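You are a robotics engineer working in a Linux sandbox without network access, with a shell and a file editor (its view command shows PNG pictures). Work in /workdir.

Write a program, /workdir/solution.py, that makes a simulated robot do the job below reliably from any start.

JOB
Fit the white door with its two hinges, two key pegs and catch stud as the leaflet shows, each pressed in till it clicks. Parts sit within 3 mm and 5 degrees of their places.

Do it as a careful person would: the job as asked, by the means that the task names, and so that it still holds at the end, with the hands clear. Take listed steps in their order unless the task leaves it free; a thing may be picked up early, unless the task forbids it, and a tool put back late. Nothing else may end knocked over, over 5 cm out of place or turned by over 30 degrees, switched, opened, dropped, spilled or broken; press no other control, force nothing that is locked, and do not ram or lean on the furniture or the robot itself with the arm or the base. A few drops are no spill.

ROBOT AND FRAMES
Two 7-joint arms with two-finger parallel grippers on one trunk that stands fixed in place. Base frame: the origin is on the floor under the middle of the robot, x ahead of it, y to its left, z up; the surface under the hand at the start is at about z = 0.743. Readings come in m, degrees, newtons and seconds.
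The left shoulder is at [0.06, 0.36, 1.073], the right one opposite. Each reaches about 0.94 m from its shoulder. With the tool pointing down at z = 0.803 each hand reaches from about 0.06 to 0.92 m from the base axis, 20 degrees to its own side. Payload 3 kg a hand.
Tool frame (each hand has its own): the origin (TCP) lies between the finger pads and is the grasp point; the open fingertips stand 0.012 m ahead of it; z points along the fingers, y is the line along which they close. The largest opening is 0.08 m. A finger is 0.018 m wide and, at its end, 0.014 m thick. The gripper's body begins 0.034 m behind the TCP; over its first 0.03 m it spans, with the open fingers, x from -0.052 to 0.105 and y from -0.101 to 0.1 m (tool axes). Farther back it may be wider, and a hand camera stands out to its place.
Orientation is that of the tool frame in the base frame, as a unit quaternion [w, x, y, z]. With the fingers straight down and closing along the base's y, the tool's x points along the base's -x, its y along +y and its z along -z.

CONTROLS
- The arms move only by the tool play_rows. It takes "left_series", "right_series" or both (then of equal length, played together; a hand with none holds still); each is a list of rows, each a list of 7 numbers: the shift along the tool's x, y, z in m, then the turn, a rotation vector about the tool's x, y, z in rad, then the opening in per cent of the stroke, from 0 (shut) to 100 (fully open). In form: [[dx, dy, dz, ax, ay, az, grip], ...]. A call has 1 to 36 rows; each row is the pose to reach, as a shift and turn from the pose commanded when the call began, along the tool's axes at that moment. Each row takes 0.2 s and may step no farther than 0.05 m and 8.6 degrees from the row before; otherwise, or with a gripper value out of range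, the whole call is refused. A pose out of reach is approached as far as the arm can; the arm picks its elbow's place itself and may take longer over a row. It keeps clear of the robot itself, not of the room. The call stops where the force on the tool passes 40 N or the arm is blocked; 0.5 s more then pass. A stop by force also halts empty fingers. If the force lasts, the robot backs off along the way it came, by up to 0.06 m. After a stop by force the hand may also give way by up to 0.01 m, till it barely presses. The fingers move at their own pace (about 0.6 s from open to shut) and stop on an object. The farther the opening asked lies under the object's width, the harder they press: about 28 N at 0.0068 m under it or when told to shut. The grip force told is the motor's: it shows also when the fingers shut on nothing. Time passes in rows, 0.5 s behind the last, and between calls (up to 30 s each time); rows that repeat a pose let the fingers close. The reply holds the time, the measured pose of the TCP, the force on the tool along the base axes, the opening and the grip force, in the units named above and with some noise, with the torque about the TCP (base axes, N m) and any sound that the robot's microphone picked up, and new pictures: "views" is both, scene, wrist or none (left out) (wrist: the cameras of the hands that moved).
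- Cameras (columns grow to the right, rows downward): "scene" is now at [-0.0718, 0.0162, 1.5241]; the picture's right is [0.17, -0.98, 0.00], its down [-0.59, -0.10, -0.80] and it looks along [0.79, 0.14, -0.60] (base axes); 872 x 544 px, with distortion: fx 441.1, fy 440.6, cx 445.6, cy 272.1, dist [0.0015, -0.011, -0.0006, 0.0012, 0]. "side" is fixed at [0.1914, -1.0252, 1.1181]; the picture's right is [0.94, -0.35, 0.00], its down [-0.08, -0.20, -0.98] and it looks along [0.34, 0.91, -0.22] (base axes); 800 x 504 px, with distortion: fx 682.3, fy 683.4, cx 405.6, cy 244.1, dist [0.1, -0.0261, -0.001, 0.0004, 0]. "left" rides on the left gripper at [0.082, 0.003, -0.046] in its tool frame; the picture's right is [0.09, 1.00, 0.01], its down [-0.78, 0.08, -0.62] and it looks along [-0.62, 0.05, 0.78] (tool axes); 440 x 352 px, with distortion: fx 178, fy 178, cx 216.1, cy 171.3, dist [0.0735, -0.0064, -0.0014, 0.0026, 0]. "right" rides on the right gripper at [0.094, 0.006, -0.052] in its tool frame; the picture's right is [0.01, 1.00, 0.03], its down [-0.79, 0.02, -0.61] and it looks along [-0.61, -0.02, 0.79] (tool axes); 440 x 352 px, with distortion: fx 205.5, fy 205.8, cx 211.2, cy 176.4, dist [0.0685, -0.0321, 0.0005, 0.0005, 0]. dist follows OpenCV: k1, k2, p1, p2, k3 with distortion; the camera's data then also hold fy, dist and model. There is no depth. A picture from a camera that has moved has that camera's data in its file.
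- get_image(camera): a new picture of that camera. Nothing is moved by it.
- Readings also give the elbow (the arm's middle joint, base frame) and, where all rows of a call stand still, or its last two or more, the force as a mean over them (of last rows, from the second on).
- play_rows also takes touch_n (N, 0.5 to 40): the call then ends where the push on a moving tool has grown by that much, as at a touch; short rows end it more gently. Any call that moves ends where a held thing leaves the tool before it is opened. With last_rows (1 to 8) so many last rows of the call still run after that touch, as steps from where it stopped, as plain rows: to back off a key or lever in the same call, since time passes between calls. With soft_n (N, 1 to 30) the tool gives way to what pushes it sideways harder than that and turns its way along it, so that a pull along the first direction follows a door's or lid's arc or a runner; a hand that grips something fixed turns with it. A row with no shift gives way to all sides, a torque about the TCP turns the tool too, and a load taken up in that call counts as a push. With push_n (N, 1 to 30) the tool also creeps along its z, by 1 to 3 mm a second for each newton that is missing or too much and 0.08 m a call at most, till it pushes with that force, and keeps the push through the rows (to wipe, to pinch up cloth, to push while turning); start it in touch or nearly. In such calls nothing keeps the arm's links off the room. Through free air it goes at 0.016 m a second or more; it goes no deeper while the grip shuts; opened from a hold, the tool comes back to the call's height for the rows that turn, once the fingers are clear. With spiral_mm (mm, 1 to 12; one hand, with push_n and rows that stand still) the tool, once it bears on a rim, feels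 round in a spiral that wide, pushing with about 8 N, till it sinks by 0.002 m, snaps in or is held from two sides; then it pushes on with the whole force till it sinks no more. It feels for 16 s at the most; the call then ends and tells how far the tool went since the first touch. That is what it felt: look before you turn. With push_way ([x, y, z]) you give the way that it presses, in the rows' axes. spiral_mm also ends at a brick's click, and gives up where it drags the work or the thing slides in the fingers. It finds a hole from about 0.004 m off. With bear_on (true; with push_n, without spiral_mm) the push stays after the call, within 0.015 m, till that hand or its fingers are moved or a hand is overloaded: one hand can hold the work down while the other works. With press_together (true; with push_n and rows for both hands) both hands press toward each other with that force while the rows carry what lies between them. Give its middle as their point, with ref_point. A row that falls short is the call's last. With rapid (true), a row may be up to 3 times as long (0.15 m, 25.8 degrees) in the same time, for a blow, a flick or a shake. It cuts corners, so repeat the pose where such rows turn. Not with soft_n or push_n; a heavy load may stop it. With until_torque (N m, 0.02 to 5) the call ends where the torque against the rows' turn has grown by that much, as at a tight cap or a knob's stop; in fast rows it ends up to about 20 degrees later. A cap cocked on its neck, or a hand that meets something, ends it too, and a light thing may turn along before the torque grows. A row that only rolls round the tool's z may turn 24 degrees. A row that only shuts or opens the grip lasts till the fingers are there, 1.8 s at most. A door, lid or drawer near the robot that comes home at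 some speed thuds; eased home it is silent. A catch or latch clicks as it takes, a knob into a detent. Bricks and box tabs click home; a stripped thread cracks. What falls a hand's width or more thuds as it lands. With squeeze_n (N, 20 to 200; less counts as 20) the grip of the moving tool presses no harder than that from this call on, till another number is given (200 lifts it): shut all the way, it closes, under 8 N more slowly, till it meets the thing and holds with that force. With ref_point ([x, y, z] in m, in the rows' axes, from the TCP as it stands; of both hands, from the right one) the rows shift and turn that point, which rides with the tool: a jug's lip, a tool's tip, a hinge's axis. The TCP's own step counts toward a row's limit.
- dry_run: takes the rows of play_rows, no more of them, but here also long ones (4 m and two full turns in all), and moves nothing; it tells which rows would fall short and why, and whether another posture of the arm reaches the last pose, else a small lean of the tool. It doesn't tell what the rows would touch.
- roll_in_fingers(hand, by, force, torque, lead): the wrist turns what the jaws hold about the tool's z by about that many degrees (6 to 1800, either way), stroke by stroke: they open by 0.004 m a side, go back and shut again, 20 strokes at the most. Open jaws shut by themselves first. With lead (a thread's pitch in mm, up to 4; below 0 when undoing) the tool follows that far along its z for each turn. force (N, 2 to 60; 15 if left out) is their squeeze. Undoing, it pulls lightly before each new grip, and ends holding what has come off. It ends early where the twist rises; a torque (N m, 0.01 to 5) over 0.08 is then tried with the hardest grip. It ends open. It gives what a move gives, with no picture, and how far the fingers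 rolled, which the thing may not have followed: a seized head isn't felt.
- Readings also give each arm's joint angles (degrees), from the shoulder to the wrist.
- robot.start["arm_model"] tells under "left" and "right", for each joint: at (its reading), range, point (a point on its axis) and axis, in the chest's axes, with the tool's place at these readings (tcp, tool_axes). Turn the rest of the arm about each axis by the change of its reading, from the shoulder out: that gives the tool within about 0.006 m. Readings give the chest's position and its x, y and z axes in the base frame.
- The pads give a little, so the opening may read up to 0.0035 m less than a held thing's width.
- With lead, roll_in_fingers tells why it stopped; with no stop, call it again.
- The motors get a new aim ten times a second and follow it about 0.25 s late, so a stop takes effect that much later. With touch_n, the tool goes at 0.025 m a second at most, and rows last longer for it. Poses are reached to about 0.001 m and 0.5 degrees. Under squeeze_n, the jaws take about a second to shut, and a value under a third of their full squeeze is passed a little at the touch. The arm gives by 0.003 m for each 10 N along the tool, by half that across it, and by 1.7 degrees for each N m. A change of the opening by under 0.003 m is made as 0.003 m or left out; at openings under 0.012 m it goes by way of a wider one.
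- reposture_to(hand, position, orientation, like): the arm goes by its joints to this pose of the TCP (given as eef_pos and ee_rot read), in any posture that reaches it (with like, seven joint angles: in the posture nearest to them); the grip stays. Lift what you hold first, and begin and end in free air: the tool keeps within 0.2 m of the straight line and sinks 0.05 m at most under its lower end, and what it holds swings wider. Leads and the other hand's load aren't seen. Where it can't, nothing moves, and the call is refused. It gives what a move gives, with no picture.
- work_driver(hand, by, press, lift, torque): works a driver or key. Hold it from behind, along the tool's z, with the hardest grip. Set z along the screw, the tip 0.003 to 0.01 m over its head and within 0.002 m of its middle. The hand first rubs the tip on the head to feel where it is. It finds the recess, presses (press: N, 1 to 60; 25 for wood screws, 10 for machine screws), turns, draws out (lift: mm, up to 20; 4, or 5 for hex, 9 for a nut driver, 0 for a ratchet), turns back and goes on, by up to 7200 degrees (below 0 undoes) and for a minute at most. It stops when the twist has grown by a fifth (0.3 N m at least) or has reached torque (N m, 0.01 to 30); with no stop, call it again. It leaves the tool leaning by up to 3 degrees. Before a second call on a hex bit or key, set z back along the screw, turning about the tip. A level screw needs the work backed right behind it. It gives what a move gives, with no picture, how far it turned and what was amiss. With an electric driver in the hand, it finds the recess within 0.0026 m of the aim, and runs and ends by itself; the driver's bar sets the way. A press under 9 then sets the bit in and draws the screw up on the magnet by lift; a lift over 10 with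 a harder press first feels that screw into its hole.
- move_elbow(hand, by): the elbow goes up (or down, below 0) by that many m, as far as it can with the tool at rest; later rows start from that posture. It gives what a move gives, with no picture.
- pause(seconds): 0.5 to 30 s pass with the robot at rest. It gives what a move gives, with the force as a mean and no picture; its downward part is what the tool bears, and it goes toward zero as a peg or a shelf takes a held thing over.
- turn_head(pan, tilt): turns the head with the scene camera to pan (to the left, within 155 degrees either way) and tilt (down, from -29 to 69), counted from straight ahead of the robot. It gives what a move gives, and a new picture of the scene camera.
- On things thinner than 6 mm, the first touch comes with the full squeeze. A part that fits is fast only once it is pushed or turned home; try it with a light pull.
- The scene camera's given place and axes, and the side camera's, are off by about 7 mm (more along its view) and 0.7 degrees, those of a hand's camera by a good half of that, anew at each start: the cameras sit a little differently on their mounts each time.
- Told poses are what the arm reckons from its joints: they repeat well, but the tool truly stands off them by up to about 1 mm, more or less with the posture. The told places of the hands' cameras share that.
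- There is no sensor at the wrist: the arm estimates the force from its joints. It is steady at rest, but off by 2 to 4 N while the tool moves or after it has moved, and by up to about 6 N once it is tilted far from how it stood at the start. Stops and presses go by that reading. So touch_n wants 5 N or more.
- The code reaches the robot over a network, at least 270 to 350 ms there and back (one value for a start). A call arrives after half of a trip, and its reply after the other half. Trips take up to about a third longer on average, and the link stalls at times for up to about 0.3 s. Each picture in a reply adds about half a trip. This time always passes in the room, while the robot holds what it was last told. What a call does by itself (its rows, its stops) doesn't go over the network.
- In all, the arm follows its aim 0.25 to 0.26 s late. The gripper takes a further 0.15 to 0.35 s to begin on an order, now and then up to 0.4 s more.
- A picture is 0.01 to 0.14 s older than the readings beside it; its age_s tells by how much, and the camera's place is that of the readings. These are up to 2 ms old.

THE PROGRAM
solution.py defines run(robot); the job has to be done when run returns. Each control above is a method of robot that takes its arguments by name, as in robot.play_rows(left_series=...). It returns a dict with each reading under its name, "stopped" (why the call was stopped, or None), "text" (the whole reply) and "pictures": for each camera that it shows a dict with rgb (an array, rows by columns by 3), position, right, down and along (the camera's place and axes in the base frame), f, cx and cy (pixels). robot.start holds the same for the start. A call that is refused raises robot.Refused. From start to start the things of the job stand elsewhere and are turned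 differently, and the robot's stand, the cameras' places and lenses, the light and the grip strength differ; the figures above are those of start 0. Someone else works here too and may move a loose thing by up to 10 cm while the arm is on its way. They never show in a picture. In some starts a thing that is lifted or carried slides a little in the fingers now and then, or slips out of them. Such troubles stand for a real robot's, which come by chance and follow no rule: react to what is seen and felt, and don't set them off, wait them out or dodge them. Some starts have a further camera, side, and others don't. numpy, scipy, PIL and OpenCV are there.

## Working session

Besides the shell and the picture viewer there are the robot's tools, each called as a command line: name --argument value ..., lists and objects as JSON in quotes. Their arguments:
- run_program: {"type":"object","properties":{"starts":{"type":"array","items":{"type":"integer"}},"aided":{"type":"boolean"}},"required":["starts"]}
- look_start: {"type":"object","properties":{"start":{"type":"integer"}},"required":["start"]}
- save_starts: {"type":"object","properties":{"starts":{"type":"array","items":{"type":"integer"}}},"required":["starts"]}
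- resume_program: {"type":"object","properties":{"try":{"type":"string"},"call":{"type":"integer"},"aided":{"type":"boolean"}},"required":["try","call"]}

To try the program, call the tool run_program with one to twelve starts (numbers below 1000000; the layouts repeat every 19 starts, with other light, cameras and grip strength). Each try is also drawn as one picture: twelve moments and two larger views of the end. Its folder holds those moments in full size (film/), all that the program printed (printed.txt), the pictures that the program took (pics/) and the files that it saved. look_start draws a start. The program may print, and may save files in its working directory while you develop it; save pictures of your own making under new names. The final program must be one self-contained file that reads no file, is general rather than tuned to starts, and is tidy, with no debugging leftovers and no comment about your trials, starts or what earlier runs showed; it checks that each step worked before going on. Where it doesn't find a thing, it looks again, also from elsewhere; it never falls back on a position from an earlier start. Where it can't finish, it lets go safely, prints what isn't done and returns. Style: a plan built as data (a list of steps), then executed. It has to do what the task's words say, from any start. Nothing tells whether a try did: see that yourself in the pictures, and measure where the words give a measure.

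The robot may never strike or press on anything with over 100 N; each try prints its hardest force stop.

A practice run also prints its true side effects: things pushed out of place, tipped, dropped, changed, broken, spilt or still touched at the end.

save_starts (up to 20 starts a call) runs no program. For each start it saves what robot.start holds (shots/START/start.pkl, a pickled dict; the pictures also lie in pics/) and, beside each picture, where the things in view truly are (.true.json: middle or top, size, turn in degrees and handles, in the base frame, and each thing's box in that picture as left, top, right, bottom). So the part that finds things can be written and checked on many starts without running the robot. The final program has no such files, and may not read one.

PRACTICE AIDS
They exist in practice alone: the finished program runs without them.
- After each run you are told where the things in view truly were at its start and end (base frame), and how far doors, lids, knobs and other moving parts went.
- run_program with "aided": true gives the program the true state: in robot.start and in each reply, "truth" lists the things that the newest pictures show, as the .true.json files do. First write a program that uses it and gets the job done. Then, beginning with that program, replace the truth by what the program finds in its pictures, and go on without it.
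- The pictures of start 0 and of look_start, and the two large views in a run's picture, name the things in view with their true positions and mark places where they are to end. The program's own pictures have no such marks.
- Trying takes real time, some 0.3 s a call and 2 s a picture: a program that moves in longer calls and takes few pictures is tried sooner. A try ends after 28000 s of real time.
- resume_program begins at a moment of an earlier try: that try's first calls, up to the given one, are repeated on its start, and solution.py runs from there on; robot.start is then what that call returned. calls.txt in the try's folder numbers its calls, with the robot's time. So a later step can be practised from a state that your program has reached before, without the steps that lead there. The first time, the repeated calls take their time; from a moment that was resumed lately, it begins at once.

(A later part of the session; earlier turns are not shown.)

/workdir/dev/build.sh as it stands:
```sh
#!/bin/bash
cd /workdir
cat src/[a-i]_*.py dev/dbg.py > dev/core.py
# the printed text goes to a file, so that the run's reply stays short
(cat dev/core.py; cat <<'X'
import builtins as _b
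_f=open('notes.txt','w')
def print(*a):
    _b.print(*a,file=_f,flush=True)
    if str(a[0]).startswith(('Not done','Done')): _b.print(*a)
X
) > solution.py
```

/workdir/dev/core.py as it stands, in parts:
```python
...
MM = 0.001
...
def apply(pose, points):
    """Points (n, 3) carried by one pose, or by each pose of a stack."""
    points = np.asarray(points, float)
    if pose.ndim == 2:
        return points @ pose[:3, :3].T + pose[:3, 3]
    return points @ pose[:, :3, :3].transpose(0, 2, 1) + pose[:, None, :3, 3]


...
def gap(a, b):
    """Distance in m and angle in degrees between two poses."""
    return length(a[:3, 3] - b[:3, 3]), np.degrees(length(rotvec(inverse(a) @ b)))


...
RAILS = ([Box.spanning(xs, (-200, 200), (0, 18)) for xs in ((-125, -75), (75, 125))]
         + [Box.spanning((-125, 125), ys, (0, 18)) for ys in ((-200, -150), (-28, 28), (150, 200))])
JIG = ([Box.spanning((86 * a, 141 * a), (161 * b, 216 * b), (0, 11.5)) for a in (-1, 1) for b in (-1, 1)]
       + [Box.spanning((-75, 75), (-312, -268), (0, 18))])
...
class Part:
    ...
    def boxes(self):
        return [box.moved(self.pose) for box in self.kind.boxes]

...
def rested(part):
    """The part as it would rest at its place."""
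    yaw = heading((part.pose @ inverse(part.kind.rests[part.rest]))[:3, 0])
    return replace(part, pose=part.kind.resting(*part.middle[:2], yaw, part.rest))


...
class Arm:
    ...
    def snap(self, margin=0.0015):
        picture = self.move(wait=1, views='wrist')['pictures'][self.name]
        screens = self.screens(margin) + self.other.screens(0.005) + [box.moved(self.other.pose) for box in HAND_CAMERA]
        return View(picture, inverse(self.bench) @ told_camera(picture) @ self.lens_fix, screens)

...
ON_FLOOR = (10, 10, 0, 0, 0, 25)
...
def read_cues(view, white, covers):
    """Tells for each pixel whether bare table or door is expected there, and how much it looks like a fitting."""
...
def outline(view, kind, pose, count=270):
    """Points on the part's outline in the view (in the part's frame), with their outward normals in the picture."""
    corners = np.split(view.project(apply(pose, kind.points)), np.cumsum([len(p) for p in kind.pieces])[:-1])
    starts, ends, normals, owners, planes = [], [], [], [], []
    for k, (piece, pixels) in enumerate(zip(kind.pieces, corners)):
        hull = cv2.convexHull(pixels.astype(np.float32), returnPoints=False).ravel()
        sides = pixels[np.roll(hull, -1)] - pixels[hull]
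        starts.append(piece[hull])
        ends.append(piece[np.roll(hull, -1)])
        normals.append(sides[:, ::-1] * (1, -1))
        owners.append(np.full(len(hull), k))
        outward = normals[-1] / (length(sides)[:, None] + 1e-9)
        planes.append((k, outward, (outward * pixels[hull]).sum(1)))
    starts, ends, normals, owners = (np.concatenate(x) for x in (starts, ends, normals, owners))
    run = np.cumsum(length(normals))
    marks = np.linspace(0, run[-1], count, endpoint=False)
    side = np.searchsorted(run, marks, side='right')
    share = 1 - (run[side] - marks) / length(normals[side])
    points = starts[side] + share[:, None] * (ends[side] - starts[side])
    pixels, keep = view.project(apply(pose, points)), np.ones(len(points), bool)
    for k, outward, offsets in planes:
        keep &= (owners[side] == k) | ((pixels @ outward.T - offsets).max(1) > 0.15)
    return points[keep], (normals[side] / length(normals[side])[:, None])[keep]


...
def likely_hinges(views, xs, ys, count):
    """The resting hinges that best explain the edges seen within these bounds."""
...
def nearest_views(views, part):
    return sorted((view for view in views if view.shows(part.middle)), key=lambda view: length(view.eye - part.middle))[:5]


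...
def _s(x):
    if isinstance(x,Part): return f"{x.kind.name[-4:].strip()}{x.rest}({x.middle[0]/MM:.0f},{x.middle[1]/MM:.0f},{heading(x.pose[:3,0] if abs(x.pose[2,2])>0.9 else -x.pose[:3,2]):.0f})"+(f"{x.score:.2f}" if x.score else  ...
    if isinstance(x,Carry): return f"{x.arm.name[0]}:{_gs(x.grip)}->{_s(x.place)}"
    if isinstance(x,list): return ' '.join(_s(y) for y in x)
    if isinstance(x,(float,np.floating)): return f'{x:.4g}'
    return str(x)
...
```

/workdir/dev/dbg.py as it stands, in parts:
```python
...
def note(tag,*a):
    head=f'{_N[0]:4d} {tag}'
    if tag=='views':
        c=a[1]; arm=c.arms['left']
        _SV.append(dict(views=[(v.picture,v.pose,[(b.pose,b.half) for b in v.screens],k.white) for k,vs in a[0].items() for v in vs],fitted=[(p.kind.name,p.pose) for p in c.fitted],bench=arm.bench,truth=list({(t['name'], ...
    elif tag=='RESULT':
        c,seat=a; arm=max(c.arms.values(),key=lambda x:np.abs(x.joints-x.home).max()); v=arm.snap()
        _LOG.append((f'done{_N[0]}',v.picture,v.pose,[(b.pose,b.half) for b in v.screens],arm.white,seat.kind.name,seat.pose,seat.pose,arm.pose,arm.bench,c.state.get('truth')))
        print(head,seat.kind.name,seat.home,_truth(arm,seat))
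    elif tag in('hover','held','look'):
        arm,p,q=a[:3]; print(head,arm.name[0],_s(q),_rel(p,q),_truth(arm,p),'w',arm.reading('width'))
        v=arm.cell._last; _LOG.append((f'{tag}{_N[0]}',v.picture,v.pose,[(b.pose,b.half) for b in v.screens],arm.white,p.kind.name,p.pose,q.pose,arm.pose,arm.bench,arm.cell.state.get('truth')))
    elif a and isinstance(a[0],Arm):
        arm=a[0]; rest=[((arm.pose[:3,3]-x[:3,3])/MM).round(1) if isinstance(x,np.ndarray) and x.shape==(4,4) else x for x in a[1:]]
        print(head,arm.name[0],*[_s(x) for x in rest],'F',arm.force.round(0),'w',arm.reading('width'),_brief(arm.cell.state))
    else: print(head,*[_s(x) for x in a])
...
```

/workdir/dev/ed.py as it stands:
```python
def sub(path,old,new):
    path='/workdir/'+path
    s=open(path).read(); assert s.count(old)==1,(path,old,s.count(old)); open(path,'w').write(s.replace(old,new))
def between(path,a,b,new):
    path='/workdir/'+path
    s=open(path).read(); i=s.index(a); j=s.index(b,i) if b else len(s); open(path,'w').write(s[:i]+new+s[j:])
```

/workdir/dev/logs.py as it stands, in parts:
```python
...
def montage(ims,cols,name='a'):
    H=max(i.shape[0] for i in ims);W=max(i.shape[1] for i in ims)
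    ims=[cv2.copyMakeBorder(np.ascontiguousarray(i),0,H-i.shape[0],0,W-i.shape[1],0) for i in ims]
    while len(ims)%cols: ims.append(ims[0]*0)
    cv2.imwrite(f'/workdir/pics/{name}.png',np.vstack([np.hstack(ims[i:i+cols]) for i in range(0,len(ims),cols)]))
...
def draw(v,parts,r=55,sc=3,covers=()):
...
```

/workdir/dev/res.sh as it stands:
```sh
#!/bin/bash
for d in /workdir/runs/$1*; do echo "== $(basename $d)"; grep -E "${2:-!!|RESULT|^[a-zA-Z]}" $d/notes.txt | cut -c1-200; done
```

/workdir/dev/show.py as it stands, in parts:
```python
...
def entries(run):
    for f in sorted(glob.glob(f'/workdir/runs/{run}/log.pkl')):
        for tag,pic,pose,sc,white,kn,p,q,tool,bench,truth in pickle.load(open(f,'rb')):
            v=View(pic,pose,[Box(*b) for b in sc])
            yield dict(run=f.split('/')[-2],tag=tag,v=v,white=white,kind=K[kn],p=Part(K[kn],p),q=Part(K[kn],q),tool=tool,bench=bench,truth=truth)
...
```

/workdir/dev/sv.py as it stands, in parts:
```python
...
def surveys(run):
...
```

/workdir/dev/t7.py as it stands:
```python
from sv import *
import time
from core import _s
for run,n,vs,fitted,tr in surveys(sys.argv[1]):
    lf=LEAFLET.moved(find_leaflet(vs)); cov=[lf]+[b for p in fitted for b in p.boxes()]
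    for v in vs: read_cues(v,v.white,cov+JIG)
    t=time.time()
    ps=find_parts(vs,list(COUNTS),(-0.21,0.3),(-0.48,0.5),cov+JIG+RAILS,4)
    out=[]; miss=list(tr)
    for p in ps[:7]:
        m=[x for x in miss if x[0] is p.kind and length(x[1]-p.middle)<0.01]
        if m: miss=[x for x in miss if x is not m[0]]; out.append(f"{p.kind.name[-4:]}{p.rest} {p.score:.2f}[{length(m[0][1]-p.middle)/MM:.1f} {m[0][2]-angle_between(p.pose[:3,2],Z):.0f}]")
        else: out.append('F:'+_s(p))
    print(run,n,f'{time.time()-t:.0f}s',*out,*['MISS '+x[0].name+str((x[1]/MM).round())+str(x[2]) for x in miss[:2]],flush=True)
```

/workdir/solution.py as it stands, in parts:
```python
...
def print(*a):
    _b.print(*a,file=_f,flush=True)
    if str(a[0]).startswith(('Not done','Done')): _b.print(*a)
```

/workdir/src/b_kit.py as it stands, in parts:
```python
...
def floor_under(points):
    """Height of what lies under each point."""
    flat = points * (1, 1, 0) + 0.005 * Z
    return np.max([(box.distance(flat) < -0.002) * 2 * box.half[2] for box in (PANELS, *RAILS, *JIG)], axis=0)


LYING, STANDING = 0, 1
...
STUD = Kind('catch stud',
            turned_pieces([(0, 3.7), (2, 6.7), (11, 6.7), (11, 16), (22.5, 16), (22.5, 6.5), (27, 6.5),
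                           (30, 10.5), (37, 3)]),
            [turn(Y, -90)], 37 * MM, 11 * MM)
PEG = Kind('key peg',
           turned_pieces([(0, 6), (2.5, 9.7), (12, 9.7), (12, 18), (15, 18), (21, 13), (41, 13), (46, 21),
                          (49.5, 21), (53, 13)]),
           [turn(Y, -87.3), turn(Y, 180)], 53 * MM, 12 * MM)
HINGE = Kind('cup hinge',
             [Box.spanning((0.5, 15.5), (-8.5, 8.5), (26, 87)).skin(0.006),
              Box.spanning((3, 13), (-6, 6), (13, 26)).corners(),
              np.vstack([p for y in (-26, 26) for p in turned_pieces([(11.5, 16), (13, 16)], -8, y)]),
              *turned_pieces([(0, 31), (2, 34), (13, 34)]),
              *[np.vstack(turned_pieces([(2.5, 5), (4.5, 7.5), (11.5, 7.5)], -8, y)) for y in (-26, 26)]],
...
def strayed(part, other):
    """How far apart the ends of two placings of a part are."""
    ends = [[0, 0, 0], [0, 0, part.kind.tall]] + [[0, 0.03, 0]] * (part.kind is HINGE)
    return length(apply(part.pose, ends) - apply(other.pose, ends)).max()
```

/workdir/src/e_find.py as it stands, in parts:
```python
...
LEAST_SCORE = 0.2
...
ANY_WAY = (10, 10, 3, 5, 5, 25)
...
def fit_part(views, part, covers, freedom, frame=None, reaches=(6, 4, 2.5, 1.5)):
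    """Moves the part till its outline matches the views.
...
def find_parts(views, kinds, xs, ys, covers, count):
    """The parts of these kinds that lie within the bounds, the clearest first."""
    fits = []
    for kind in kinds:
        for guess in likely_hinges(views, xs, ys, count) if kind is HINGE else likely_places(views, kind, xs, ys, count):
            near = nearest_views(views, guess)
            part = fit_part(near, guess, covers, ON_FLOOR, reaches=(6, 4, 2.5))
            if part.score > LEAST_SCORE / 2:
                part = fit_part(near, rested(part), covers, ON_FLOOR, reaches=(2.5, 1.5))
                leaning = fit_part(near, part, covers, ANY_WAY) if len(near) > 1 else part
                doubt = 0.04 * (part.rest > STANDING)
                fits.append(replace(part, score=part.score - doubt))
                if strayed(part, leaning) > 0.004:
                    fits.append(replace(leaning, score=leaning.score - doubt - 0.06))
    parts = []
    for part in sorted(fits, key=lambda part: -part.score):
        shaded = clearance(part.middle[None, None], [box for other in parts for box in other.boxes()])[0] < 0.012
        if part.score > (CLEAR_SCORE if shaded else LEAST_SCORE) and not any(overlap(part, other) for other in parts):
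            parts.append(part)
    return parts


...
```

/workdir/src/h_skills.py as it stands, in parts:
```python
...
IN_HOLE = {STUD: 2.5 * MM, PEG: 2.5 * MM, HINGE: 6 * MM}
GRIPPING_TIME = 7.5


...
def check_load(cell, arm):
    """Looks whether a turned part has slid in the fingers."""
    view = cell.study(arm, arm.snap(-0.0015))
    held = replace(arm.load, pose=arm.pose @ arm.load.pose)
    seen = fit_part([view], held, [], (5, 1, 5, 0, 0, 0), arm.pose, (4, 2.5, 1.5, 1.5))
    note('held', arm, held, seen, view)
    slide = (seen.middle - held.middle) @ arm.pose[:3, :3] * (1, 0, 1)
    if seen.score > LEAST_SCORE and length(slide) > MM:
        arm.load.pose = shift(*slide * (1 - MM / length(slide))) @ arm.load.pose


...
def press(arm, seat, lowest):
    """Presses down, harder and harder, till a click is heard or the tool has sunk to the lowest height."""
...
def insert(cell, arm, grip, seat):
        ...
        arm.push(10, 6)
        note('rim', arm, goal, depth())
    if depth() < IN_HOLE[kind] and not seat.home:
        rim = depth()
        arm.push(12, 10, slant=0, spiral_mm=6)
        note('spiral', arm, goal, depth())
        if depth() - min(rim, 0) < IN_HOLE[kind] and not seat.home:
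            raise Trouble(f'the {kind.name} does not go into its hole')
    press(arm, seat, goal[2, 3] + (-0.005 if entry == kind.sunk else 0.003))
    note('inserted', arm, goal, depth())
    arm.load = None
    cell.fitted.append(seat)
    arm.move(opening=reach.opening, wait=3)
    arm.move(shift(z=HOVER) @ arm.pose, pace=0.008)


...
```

View /workdir/pics/a.png

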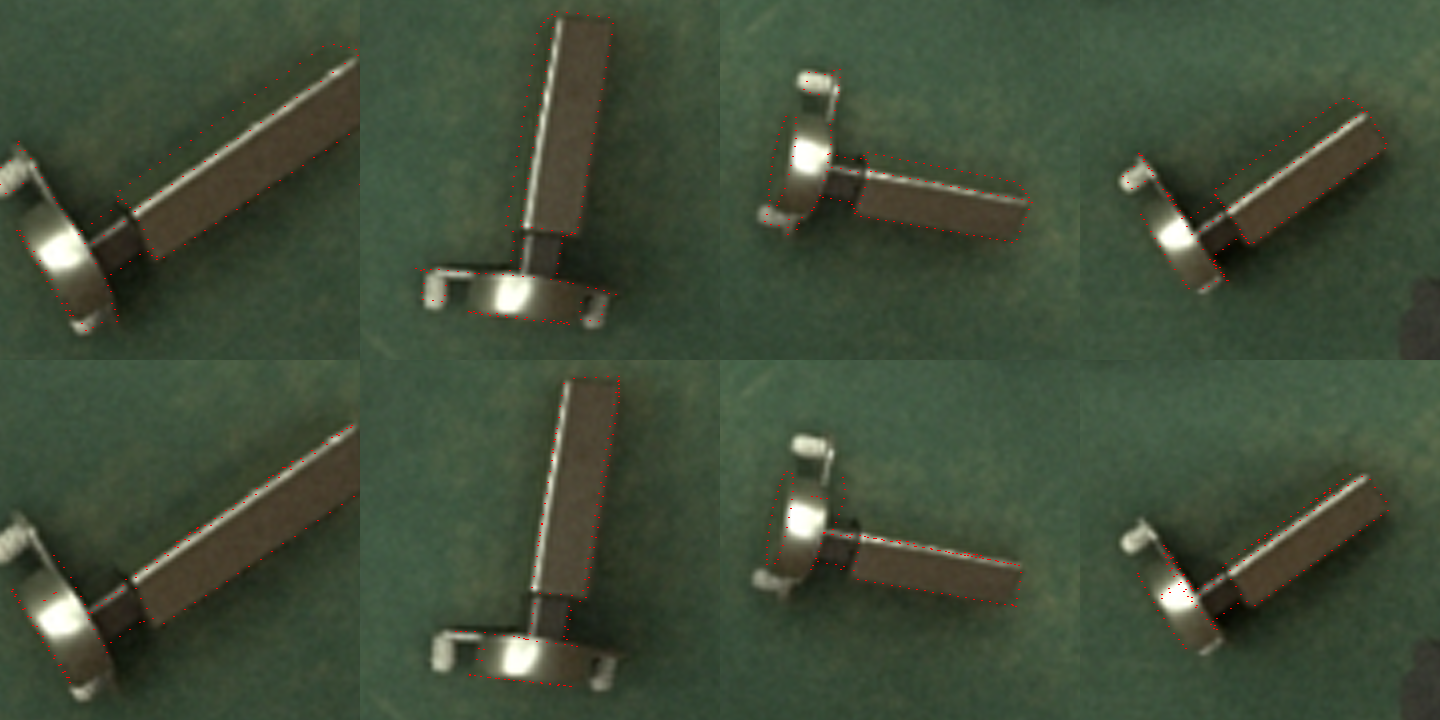

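```bash
cd /workdir/dev; cat > /tmp/e1.py <<'EOF'
from ed import *
between('src/e_find.py',"                leaning = fit_part(near","    parts = []","""                doubt = 0.04 * (part.rest > STANDING)
                fits.append(replace(part, score=part.score - doubt))
                if len(near) > 1 and part.score > LEAST_SCORE:
                    leaning = fit_part(near, part, covers, ANY_WAY)
                    points = apply(leaning.pose, kind.points)
                    if strayed(part, leaning) > 0.004 and (points[:, 2] > floor_under(points) - 0.004).all():
                        fits.append(replace(leaning, score=min(leaning.score - doubt - 0.06, 0.42 + leaning.score / 10)))
""")
# experiment: pegs are let go before the click
sub('src/h_skills.py',"    press(arm, seat, goal[2, 3] + (-0.005 if entry == kind.sunk else 0.003))\n","    press(arm, seat, goal[2, 3] + entry - IN_FINGERS[kind])\n")
sub('src/h_skills.py',"GRIPPING_TIME = 7.5\n","IN_FINGERS = {STUD: 3 * MM, PEG: 4.3 * MM, HINGE: 16 * MM}\nGRIPPING_TIME = 7.5\n")
sub('dev/dbg.py',"v=arm.snap()\n","v=arm.snap(); _TR.clear()\n")
EOF
PYTHONPATH=. python /tmp/e1.py; ./build.sh;  (python t7.py '018_start0' > o1.txt &  python t7.py '012_start[135]' > o2.txt; wait); cat o1.txt o2.txt; python show.py '018*' 'held' 60 3; python - <<'EOF'
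from show import *
for e in entries('018_start0'):
    if e['tag'].startswith('done'): t=e['truth']
print(t)
EOF
```

```text
018_start0 0 10s  peg0 0.78[1.2 -0] stud0 0.77[0.8 0]  peg0 0.73[1.1 -0] inge0 0.69[0.5 0] inge0 0.66[1.0 0] F:stud0(253,151,99)0.20
018_start0 1 10s inge3 0.48[1.2 -1] F:stud0(265,142,-153)0.23
012_start1 0 10s inge0 0.80[1.9 0]  peg0 0.77[2.0 -0] stud0 0.76[1.5 0]  peg0 0.66[1.8 -0] inge0 0.66[1.6 0] F:stud0(286,198,15)0.28
012_start1 1 11s inge0 0.66[1.4 0] inge0 0.66[1.6 0] F:stud0(284,198,12)0.27 F:stud0(244,198,178)0.21
012_start1 2 10s inge4 0.44[7.1 5] inge0 0.35[1.9 0] F:stud0(284,198,13)0.28 F:stud0(233,195,20)0.21
012_start3 0 11s stud0 0.82[0.8 0] inge0 0.81[0.7 0]  peg0 0.77[0.4 -0] inge0 0.72[0.7 0]  peg0 0.70[1.1 -0] F:stud0(221,190,-0)0.24
012_start3 1 11s inge0 0.81[0.6 0] inge1 0.73[0.6 0] F:stud0(220,190,-0)0.26 F:stud0(287,196,30)0.21 F:inge1(-53,-64,26)0.20
012_start3 2 11s inge0 0.65[0.4 -0] inge2 0.52[1.6 -2] F:stud0(221,190,2)0.26 F:stud0(286,196,31)0.20
012_start5 0 11s  peg0 0.81[1.4 -0] inge0 0.77[1.7 0]  peg0 0.76[1.7 -0] stud0 0.69[1.0 0] inge0 0.57[1.7 0] F:stud0(227,171,162)0.22
012_start5 1 10s inge1 0.64[1.1 0] inge0 0.58[1.6 0] F:inge0(223,-307,90)0.26 F:stud0(220,172,-6)0.22
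012_start5 3 12s inge2 0.57[1.3 0] inge2 0.54[0.8 -3] F:stud0(224,172,-8)0.22
[{'name': 'catch stud', 'centre': [0.628, 0.127, 0.769], 'size': [0.016, 0.016, 0.037], 'yaw': -171.0, 'tilt': 0, 'foot_top_z': [0.75, 0.787]}, {'name': 'key peg', 'centre': [0.763, 0.15, 0.776], 'size': [0.021, 0.021, 0.053], 'yaw': 160.0, 'tilt': 0, 'foot_top_z': [0.749, 0.802]}, {'name': 'key peg', 'centre': [0.694, 0.137, 0.776], 'size': [0.021, 0.021, 0.053], 'yaw': 116.0, 'tilt': 2, 'foot_top_z': [0.749, 0.803]}, {'name': 'cup hinge', 'centre': [0.808, 0.289, 0.794], 'size': [0.068, 0.034, 0.087], 'yaw': -81.0, 'tilt': 0, 'foot_top_z': [0.75, 0.837]}, {'name': 'cup hinge', 'centre': [0.851, 0.033, 0.794], 'size': [0.068, 0.034, 0.087], 'yaw': -80.0, 'tilt': 0, 'foot_top_z': [0.75, 0.837]}, {'name': 'key cupboard door', 'centre': [0.728, 0.144, 0.752], 'size': [0.4, 0.25, 0.018], 'yaw': -80.0, 'tilt': 0, 'foot_top_z': [0.743, 0.761]}, {'name': 'fittings leaflet', 'centre': [1.007, 0.109, 0.876], 'size': [0.42, 0.193, 0.265], 'yaw': -85.0, 'tilt': 0, 'foot_top_z': [0.743, 1.008]}]
```

View /workdir/pics/a.png

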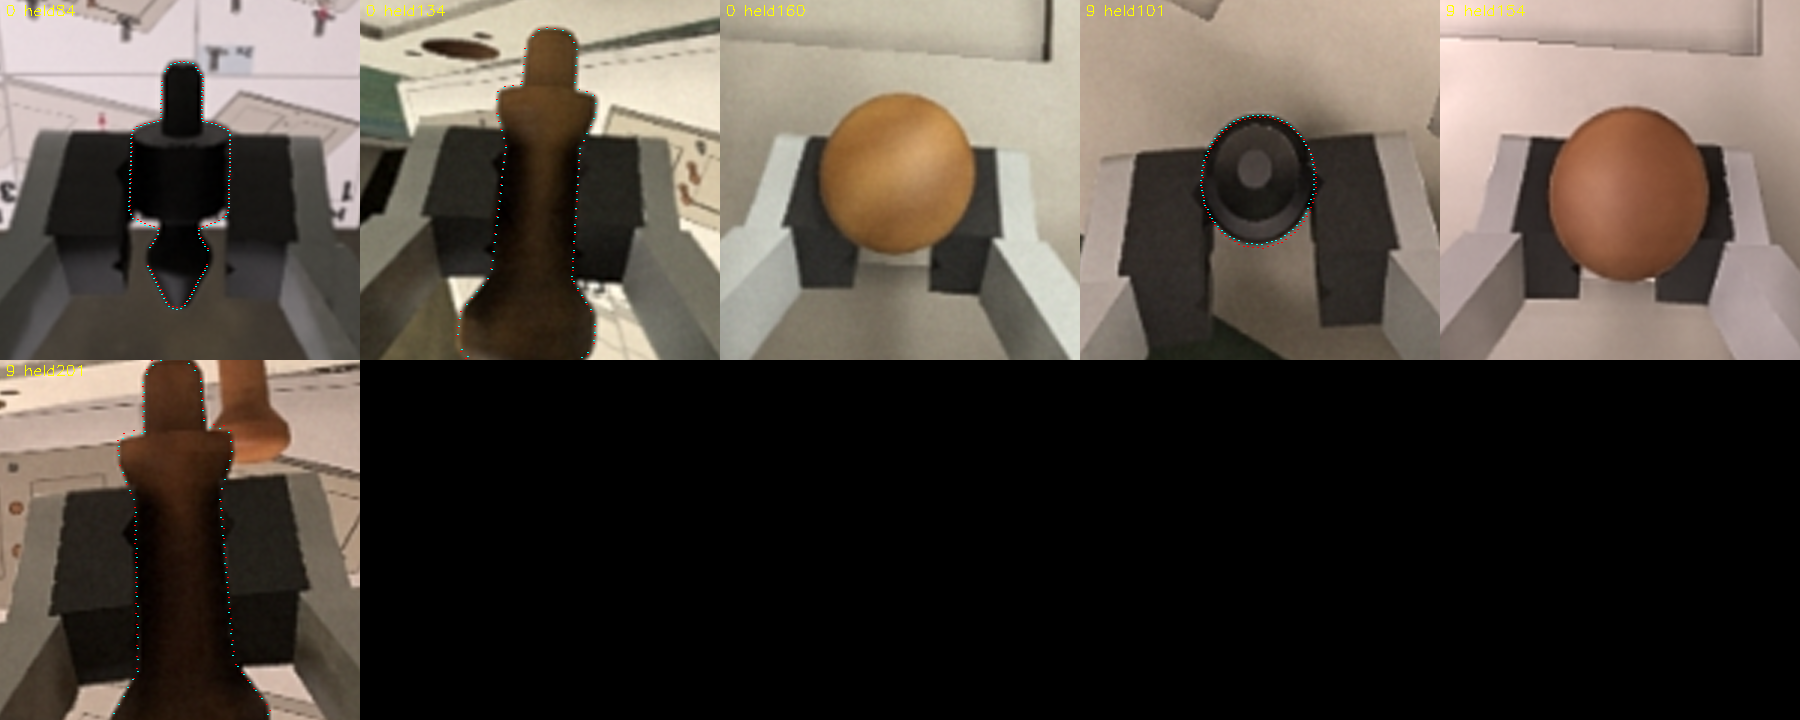

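```bash
cd /workdir/dev; sed -i 's/offsets).max(1) > 0.15)/offsets).max(1) > 0.05 * np.sign(owners[side] - k))/' ../src/e_find.py; ./build.sh; cat > /tmp/a.py <<'EOF'
from sv import *
from core import _s
run,n,vs,fitted,tr=list(surveys('012_start1'))[2]
cov=[b for p in fitted for b in p.boxes()]+JIG
for v in vs: read_cues(v,v.white,cov)
ims=[]
for t in tr:
    print(t[1],t[2]); ps=[]
    for g in likely_hinges(vs,*t[1][:2,None]+(-0.03,0.03),1):
        near=nearest_views(vs,g); p=fit_part(near,rested(fit_part(near,g,cov+RAILS,ON_FLOOR)),cov+RAILS,ON_FLOOR); q=fit_part(near,p,cov+RAILS,ANY_WAY); ps+= [p,q]
        if q.score>0.3: print(len(near),_s(p),_s(q),(q.middle-p.middle)/MM, round(gap(p.pose,q.pose)[1]))
    a=max(ps[::2],key=lambda p:p.score)
    ims+=[draw(v,[a],45,4) for v in nearest_views(vs,a)]
montage(ims,5)
EOF
PYTHONPATH=.:$PYTHONPATH python /tmp/a.py
```

```text
[-0.0045  0.0862  0.0426] 105
4 inge0(0,94,-89)0.35 inge0(2,94,-90)0.37 [ 1.2762 -0.2838 -0.7673] 6
4 inge0(0,94,-89)0.35 inge0(2,94,-90)0.37 [ 1.2776 -0.2825 -0.7653] 6
4 inge2(3,96,-87)0.25 inge2(3,96,-87)0.37 [-0.8008 -0.1379 -1.4182] 15
4 inge2(4,96,-87)0.25 inge2(3,96,-87)0.36 [-0.9033 -0.3577 -1.387 ] 15
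4 inge3(-14,84,-91)0.26 inge3(-15,87,-89)0.49 [-1.3887  2.2396 10.4509] 20
4 inge3(-10,84,-90)0.30 inge3(-13,86,-84)0.45 [-3.8239  2.2449  7.2626] 14
4 inge4(-14,112,89)0.19 inge4(-14,110,89)0.30 [ 0.0475 -1.7232 -0.615 ] 7
4 inge4(2,83,-92)0.29 inge4(-0,88,-89)0.54 [-1.7411  4.8421 13.699 ] 20
4 inge5(-0,87,-85)0.24 inge5(-3,89,-84)0.33 [-2.5336  1.6029  8.0223] 9
4 inge6(9,102,-90)0.24 inge6(7,101,-89)0.33 [-2.1455 -0.3113  5.3765] 16
4 inge6(6,99,-100)0.20 inge6(6,98,-97)0.30 [-0.2878 -1.0447  4.3022] 13
[0.0004 0.0932 0.0206] 103
4 inge0(0,94,-89)0.35 inge0(2,94,-90)0.37 [ 1.2806 -0.2912 -0.7555] 6
4 inge0(0,94,-89)0.35 inge0(2,94,-90)0.37 [ 1.2806 -0.2912 -0.7555] 6
4 inge2(3,96,-87)0.25 inge2(3,96,-87)0.35 [-0.798  -0.1779 -1.3901] 15
4 inge2(4,96,-87)0.25 inge2(3,96,-87)0.37 [-0.9111 -0.3681 -1.3868] 15
4 inge3(-14,84,-91)0.26 inge3(-15,87,-88)0.49 [-1.4337  2.3078 10.446 ] 20
4 inge4(2,83,-92)0.29 inge4(-0,88,-89)0.54 [-1.7212  4.8257 13.6695] 20
4 inge5(-0,87,-85)0.24 inge5(-3,89,-84)0.33 [-2.5354  1.6034  8.0267] 9
4 inge6(9,101,-90)0.23 inge6(6,101,-89)0.32 [-2.5912 -0.2887  6.2918] 16
```

View /workdir/pics/a.png

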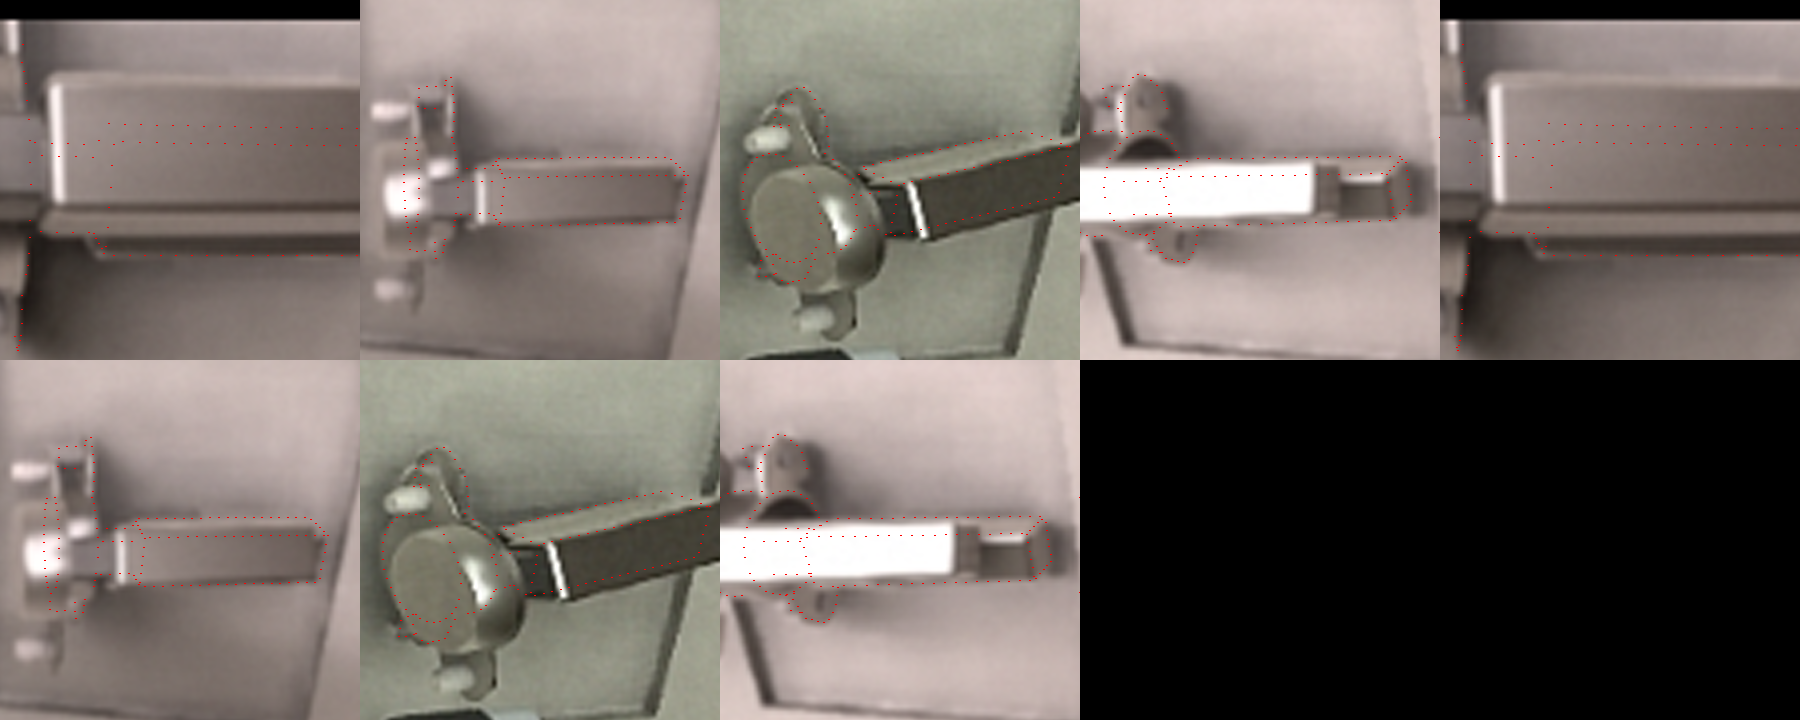

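```bash
cd /workdir; sed -i 's/length(slide) > MM:/length(slide) > 1.3 * MM:/; s|(1 - MM / length(slide))|(1 - 1.3 * MM / length(slide))|' src/h_skills.py; dev/build.sh
```

```text
(no output)
```

run_program --starts '[10,11,15,16,13,5,14,4]' --aided true

```text
start 10: the program ran to its end; ended at 754 s after 321 calls; force stops 0; side effects: none; picture: runs/019_start10/film.png
truly, at the start (base frame, m): catch stud middle [0.608, -0.098, 0.75], turned 149.0 degrees; key peg middle [0.661, -0.146, 0.751], turned -169.0 degrees; key peg middle [0.897, -0.057, 0.751], turned -111.0 degrees; cup hinge middle [0.836, 0.476, 0.752], turned 176.0 degrees; cup hinge middle [0.615, 0.495, 0.752], turned -51.0 degrees; key cupboard door middle [0.723, 0.172, 0.751], turned -84.0 degrees
truly, at the end (base frame, m): catch stud middle [0.62, 0.163, 0.768], turned 54.0 degrees; key peg middle [0.756, 0.176, 0.775], turned 156.0 degrees; key peg middle [0.687, 0.169, 0.775], turned 156.0 degrees; cup hinge middle [0.811, 0.312, 0.793], turned -84.0 degrees; cup hinge middle [0.837, 0.053, 0.793], turned -84.0 degrees
Done: all five fittings have clicked home.

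start 11: the program ran to its end; ended at 897 s after 365 calls; force stops 0; side effects: none; picture: runs/019_start11/film.png
truly, at the start (base frame, m): catch stud middle [0.677, -0.32, 0.745], turned -85.0 degrees; key peg middle [0.743, -0.311, 0.747], turned -116.0 degrees; key peg middle [0.616, -0.287, 0.747], turned -170.0 degrees; cup hinge middle [0.695, 0.351, 0.747], turned -22.0 degrees; cup hinge middle [0.926, 0.359, 0.747], turned 151.0 degrees; key cupboard door middle [0.741, 0.024, 0.746], turned -97.0 degrees
truly, at the end (base frame, m): catch stud middle [0.639, 0.036, 0.763], turned 126.0 degrees; key peg middle [0.705, 0.028, 0.77], turned 173.0 degrees; key peg middle [0.775, 0.02, 0.77], turned 142.0 degrees; cup hinge middle [0.826, -0.117, 0.788], turned -97.0 degrees; cup hinge middle [0.858, 0.141, 0.788], turned -97.0 degrees
Done: all five fittings have clicked home.

start 15: the program ran to its end; ended at 774 s after 327 calls; force stops 0; side effects: none; picture: runs/019_start15/film.png
truly, at the start (base frame, m): catch stud middle [0.785, -0.449, 0.749], turned 30.0 degrees; key peg middle [0.62, -0.321, 0.751], turned -88.0 degrees; key peg middle [0.841, -0.249, 0.751], turned -105.0 degrees; cup hinge middle [0.699, 0.21, 0.751], turned 152.0 degrees; cup hinge middle [0.877, 0.252, 0.751], turned 160.0 degrees; clogged element middle [0.532, -0.818, 0.82], turned -104.0 degrees; key cupboard door middle [0.715, -0.085, 0.75], turned -104.0 degrees
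truly, at the end (base frame, m): catch stud middle [0.616, -0.061, 0.767], turned 168.0 degrees; key peg middle [0.681, -0.077, 0.774], turned -163.0 degrees; key peg middle [0.749, -0.094, 0.774], turned 77.0 degrees; cup hinge middle [0.784, -0.236, 0.792], turned -103.0 degrees; cup hinge middle [0.845, 0.017, 0.792], turned -103.0 degrees
Done: all five fittings have clicked home.

start 16: the program ran to its end; ended at 854 s after 352 calls; force stops 0; side effects: none; picture: runs/019_start16/film.png
truly, at the start (base frame, m): catch stud middle [0.901, -0.141, 0.745], turned -16.0 degrees; key peg middle [0.622, -0.083, 0.746], turned -152.0 degrees; key peg middle [0.729, -0.05, 0.746], turned -120.0 degrees; cup hinge middle [0.82, 0.539, 0.746], turned 159.0 degrees; cup hinge middle [0.668, 0.484, 0.746], turned 34.0 degrees; key cupboard door middle [0.741, 0.193, 0.746], turned -83.0 degrees
truly, at the end (base frame, m): catch stud middle [0.639, 0.18, 0.762], turned -1.0 degrees; key peg middle [0.774, 0.198, 0.77], turned 158.0 degrees; key peg middle [0.705, 0.189, 0.769], turned -172.0 degrees; cup hinge middle [0.825, 0.335, 0.787], turned -83.0 degrees; cup hinge middle [0.859, 0.077, 0.787], turned -83.0 degrees
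Done: all five fittings have clicked home.

start 13: the program ran to its end; ended at 743 s after 316 calls; force stops 0; side effects: none; picture: runs/019_start13/film.png
truly, at the start (base frame, m): catch stud middle [0.799, -0.273, 0.75], turned 120.0 degrees; key peg middle [0.851, -0.304, 0.751], turned -33.0 degrees; key peg middle [0.755, -0.356, 0.751], turned 155.0 degrees; cup hinge middle [0.692, 0.289, 0.752], turned -43.0 degrees; cup hinge middle [0.824, 0.363, 0.752], turned -152.0 degrees; key cupboard door middle [0.74, 0.003, 0.751], turned -96.0 degrees
truly, at the end (base frame, m): catch stud middle [0.638, 0.014, 0.768], turned -125.0 degrees; key peg middle [0.704, 0.006, 0.775], turned 159.0 degrees; key peg middle [0.774, -0.001, 0.775], turned 113.0 degrees; cup hinge middle [0.827, -0.138, 0.793], turned -96.0 degrees; cup hinge middle [0.855, 0.121, 0.793], turned -96.0 degrees
Done: all five fittings have clicked home.

start 5: the program ran to its end; ended at 753 s after 306 calls; force stops 0; side effects: none; picture: runs/019_start5/film.png
truly, at the start (base frame, m): catch stud middle [0.56, -0.204, 0.757], turned -112.0 degrees; key peg middle [0.785, -0.149, 0.758], turned -75.0 degrees; key peg middle [0.76, -0.278, 0.758], turned -21.0 degrees; cup hinge middle [0.718, 0.368, 0.758], turned 155.0 degrees; cup hinge middle [0.928, 0.353, 0.758], turned 50.0 degrees; key cupboard door middle [0.732, 0.078, 0.758], turned -91.0 degrees
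truly, at the end (base frame, m): catch stud middle [0.629, 0.08, 0.774], turned 178.0 degrees; key peg middle [0.696, 0.079, 0.781], turned 179.0 degrees; key peg middle [0.766, 0.078, 0.781], turned -153.0 degrees; cup hinge middle [0.831, -0.054, 0.799], turned -91.0 degrees; cup hinge middle [0.836, 0.206, 0.799], turned -91.0 degrees
Done: all five fittings have clicked home.

start 14: the program ran to its end; ended at 852 s after 348 calls; force stops 0; side effects: none; picture: runs/019_start14/film.png
truly, at the start (base frame, m): catch stud middle [0.856, -0.348, 0.742], turned -160.0 degrees; key peg middle [0.836, -0.187, 0.743], turned -125.0 degrees; key peg middle [0.912, -0.188, 0.743], turned -65.0 degrees; cup hinge middle [0.735, 0.403, 0.743], turned -89.0 degrees; cup hinge middle [0.803, 0.437, 0.743], turned -153.0 degrees; key cupboard door middle [0.787, 0.058, 0.743], turned -88.0 degrees
truly, at the end (base frame, m): catch stud middle [0.685, 0.055, 0.759], turned -165.0 degrees; key peg middle [0.752, 0.057, 0.766], turned 151.0 degrees; key peg middle [0.822, 0.059, 0.767], turned -138.0 degrees; cup hinge middle [0.893, -0.069, 0.784], turned -88.0 degrees; cup hinge middle [0.886, 0.191, 0.784], turned -88.0 degrees
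Done: all five fittings have clicked home.

start 4: the program ran to its end; ended at 815 s after 324 calls; force stops 0; side effects: none; picture: runs/019_start4/film.png
truly, at the start (base frame, m): catch stud middle [0.719, -0.065, 0.747], turned -128.0 degrees; key peg middle [0.627, -0.152, 0.749], turned 158.0 degrees; key peg middle [0.891, 0.079, 0.749], turned 62.0 degrees; cup hinge middle [0.557, 0.507, 0.749], turned -44.0 degrees; cup hinge middle [0.695, 0.487, 0.749], turned 48.0 degrees; key cupboard door middle [0.713, 0.18, 0.748], turned -80.0 degrees
truly, at the end (base frame, m): catch stud middle [0.612, 0.163, 0.765], turned -170.0 degrees; key peg middle [0.746, 0.187, 0.773], turned 160.0 degrees; key peg middle [0.677, 0.175, 0.772], turned -142.0 degrees; cup hinge middle [0.835, 0.07, 0.79], turned -80.0 degrees; cup hinge middle [0.791, 0.326, 0.79], turned -80.0 degrees
Done: all five fittings have clicked home.
```

```bash
cd /workdir; cp -r src src_019; dev/res.sh 019 '!!|RESULT key|^[a-zA-Z]{3} [a-z]|spiral|shoved|met|standing' | cut -c1-130; echo; grep -h held runs/019*/notes.txt | cut -c1-130; grep -hE "plan|entered|rim|top|push" runs/019_start10/notes.txt | cut -c1-120 | sed -n 7,28p
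```

```text
== 019_start10
 149 RESULT key peg True true[-0.8  0.6  0.1] dtilt 2
 197 RESULT key peg True true[-1.5  0.1  0.1] dtilt 2
== 019_start11
 141 RESULT key peg True true[-0.9 -0.2  0.3] dtilt 3
 192 RESULT key peg True true[-0.4 -0.5  0.3] dtilt 2
 204 !! play_rows stopped in row 5 (left hand): the held thing left the tool
fit the right hinge: the cup hinge has slipped out of the fingers
 232 standing inge0(103,-129,-0)0.07
== 019_start13
 165 RESULT key peg True true[ 0.1 -0.4  0.5] dtilt 1
 205 RESULT key peg True true[-0.9 -1.2  0.1] dtilt 2
== 019_start14
fit the far key peg: there is no free way for the left arm
 145 standing peg0(37,-1,-0)0.10
 178 RESULT key peg True true[-0.8  1.5  0.6] dtilt 3
 227 RESULT key peg True true[-0.4  0.5 -0.4] dtilt 2
 266 !! refused reposture_to it found no way there; nothing moved
 269 !! refused reposture_to it found no way there; nothing moved
== 019_start15
  89 spiral r [ 4.  -0.2 -0.4] 0.006461 F [3. 2. 1.] w 0.0144 the right tool went since the first touch: [0.004, -0.0011, -0.0071]
 151 RESULT key peg True true[ 0.5 -0.7  0.2] dtilt 1
 160 shoved r [0.8 0.4 0.6] F [ 0.  2. -0.] w 0.0 
 214 RESULT key peg True true[-1.3  0.1  0.2] dtilt 1
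== 019_start16
 164 RESULT key peg True true[-0.5 -0.   0.9] dtilt 2
 211 RESULT key peg True true[-0.5  0.8 -0.1] dtilt 3
== 019_start4
 160 RESULT key peg True true[-0.9  0.   0.1] dtilt 3
 208 RESULT key peg True true[ 0.1 -0.4  0.1] dtilt 2
== 019_start5
 145 RESULT key peg True true[-0.8  0.5 -1.1] dtilt 1
 192 RESULT key peg True true[-0.5 -0.4 -0.5] dtilt 2

  89 held l stud0(-102,0,45)0.52 d[ 0.3 -0.  -0.3] r[-0.  0.  0.] true[-0.5  0.1  1. ] dtilt -0 w 0.0146
 137 held l peg0(37,-2,135)0.42 d[-2.5  0.1  0.4] r[ 0. -0.  0.] true[ 0.2 -0.3  0. ] dtilt 1 w 0.0121
 185 held r peg0(-33,1,-165)0.34 d[-1.1  0.3  0.2] r[ 0.  0. -0.] true[0.5 0.4 0.6] dtilt -0 w 0.0121
  82 held r stud0(-102,-0,135)0.67 d[-0.3  0.2 -3.5] r[ 0. -0.  0.] true[-0.4  0.7 -2.3] dtilt -0 w 0.0146
 129 held l peg0(36,-2,135)0.36 d[-2.7  0.2  0.8] r[-0. -0.  0.] true[-1.4  0.5  0.5] dtilt 1 w 0.0119
 180 held l peg0(-34,-0,165)0.39 d[-1.9  0.   0.5] r[ 0. -0. -0.] true[-0.8  0.2  0.9] dtilt -0 w 0.012
 204 !! play_rows stopped in row 5 (left hand): the held thing left the tool
  99 held l stud0(-102,0,-135)0.64 d[-0.2  0.2 -1.4] r[0. 0. 0.] true[-1.5  0.4  0.6] dtilt -0 w 0.0144
 152 held l peg0(35,0,105)0.61 d[-0.6  0.1 -1. ] r[ 0.  0. -0.] true[-0.7 -1.2 -1.1] dtilt 1 w 0.0118
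 191 held r peg0(-33,-0,180)0.29 d[-1.8  0.  -0.4] r[ 0. -0.  0.] true[-0.9  1.1 -0.7] dtilt -0 w 0.0118
  84 held r stud0(-101,1,-180)0.31 d[-0.7 -0.2  0.5] r[-0. -0. -0.] true[-0.1 -0.7 -0.1] dtilt -0 w 0.0146
 165 held r peg0(36,1,-120)0.64 d[-1.4  0.  -1.5] r[ 0. -0. -0.] true[-2.  -0.7 -2.1] dtilt -0 w 0.0117
 214 held l peg0(-33,0,165)0.30 d[-1.2 -0.3 -0.1] r[-0. -0. -0.] true[-0.4 -0.5  0.3] dtilt -0 w 0.0121
  84 held r stud0(-98,0,180)0.33 d[-4.6 -0.3  1. ] r[-0. -0.  0.] true[-0.8  0.1 -0.4] dtilt -0 w 0.0144
  89 spiral r [ 4.  -0.2 -0.4] 0.006461 F [3. 2. 1.] w 0.0144 the right tool went since the first touch: [0.004, -0.0011, -0.0071]
  89 inserted r [ 4.  -0.2 -0.4] 0.006461 F [3. 2. 1.] w 0.0144 the right tool went since the first touch: [0.004, -0.0011, -0.007
 137 held l peg0(35,-1,105)0.60 d[-0.8  0.  -1.5] r[-0. -0. -0.] true[-2.5  0.  -0.4] dtilt -0 w 0.012
 200 held r peg0(-33,-0,-165)0.44 d[-1.   0.2  0.1] r[-0.  0.  0.] true[-0.8 -0.3  0.7] dtilt -0 w 0.012
 104 held r stud0(-101,0,150)0.66 d[-0.1 -0.3 -4.4] r[-0. -0. -0.] true[ 0.2 -0.2 -1.2] dtilt -0 w 0.0146
 152 held l peg0(38,-2,135)0.31 d[-2.7 -0.8 -0.3] r[-0. -0. -0.] true[-0.3 -0.4 -0.2] dtilt -0 w 0.0122
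 198 held r peg0(-33,0,-165)0.39 d[-2.2  0.3  0.2] r[0. 0. 0.] true[-0.4  0.7 -0.1] dtilt -0 w 0.0122
  99 held r stud0(-102,-1,165)0.66 d[-0.6  0.2 -4.2] r[-0. -0.  0.] true[-0.9 -0.2 -0.3] dtilt 1 w 0.0144
 146 held l peg0(36,-2,135)0.36 d[-1.8 -0.1  0.7] r[ 0. -0. -0.] true[-1.  -0.8  1. ] dtilt 1 w 0.0118
 195 held r peg0(-33,-0,-165)0.32 d[-1.5 -0.1 -0.2] r[ 0. -0.  0.] true[-0.2 -0.   0.1] dtilt -0 w 0.0122
  82 held r stud0(-102,0,180)0.34 d[-0.   0.1  0.6] r[0. 0. 0.] true[-0.3  0.7  0.1] dtilt -0 w 0.0149
 132 held r peg0(36,2,-135)0.40 d[-2.4 -0.3  0.3] r[0. 0. 0.] true[-1.  -0.5 -0.3] dtilt -0 w 0.012
 180 held r peg0(-34,1,-165)0.41 d[-2.1 -0.3  0.1] r[0. 0. 0.] true[-0.7  0.3 -0.5] dtilt -0 w 0.012
 103 plan r:w21z49a90/0->peg0(-100,-120,-0) l:w13z30a30/0->peg0(35,0,0)
 117 down r [-0.5 -0.4 -0.4] F [ 0. -1. -1.] w 0.0192 stopped in row 14 (right hand): touch
 140 entered l [ 0.1 -0.3  7.7] 0.004344 F [ 1. -4.  1.] w 0.0121 stopped in row 12 (left hand): touch
 140 inserted l [ 0.1 -0.3  7.7] 0.004344 F [ 1. -4.  1.] w 0.0121 stopped in row 12 (left hand): touch
 146 top l [ 0.9 -0.5  6.1] F [-1. -1.  0.] w 0.0 stopped in row 11 (left hand): touch
 147 push l 12 F [-2.  1. 13.] w 0.0 
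 148 push l 18 F [ 0.  1. 18.] w 0.0 heard: snap
 148 top l [ 0.   0.5 -0.3] F [ 0.  1. 18.] w 0.0 heard: snap
 150 plan r:w13z31a45/0->peg0(-100,-120,-0) r:w13z30a30/0->peg0(-35,0,0)
 166 down r [-0.  -0.   0.3] F [ 2. -0. -0.] w 0.0115 stopped in row 13 (right hand): touch
 188 entered r [-0.7  0.1  7.6] 0.004354 F [ 2. -1. -1.] w 0.0121 stopped in row 12 (right hand): touch
 188 inserted r [-0.7  0.1  7.6] 0.004354 F [ 2. -1. -1.] w 0.0121 stopped in row 12 (right hand): touch
 194 top l [ 0.6 -0.7  7.5] F [ 1. -1. -1.] w 0.0 stopped in row 9 (left hand): touch
 195 push l 12 F [ 0. -3. 11.] w 0.0 
 196 push l 18 F [ 1. -5. 18.] w 0.0 heard: snap
 196 top l [-0.8 -0.7 -0.1] F [ 1. -5. 18.] w 0.0 heard: snap
 198 plan l:w17z72a87/0->inge1(20,95,90) l:w17z64a-28/0->inge0(102,-130,0)
 215 down l [ 0.6 -0.2 -0.6] F [-1. -0.  2.] w 0.0177 stopped in row 13 (left hand): touch
 243 entered l [ 0.7 -0.1  1.5] 0.009972 F [ 0. -2.  2.] w 0.018 stopped in row 18 (left hand): touch
 244 push l 12 F [ 0. -2. 12.] w 0.018 
 245 push l 18 F [ 2. -3. 16.] w 0.018 
 246 push l 24 F [ 4. -3. 24.] w 0.018 heard: snap
```

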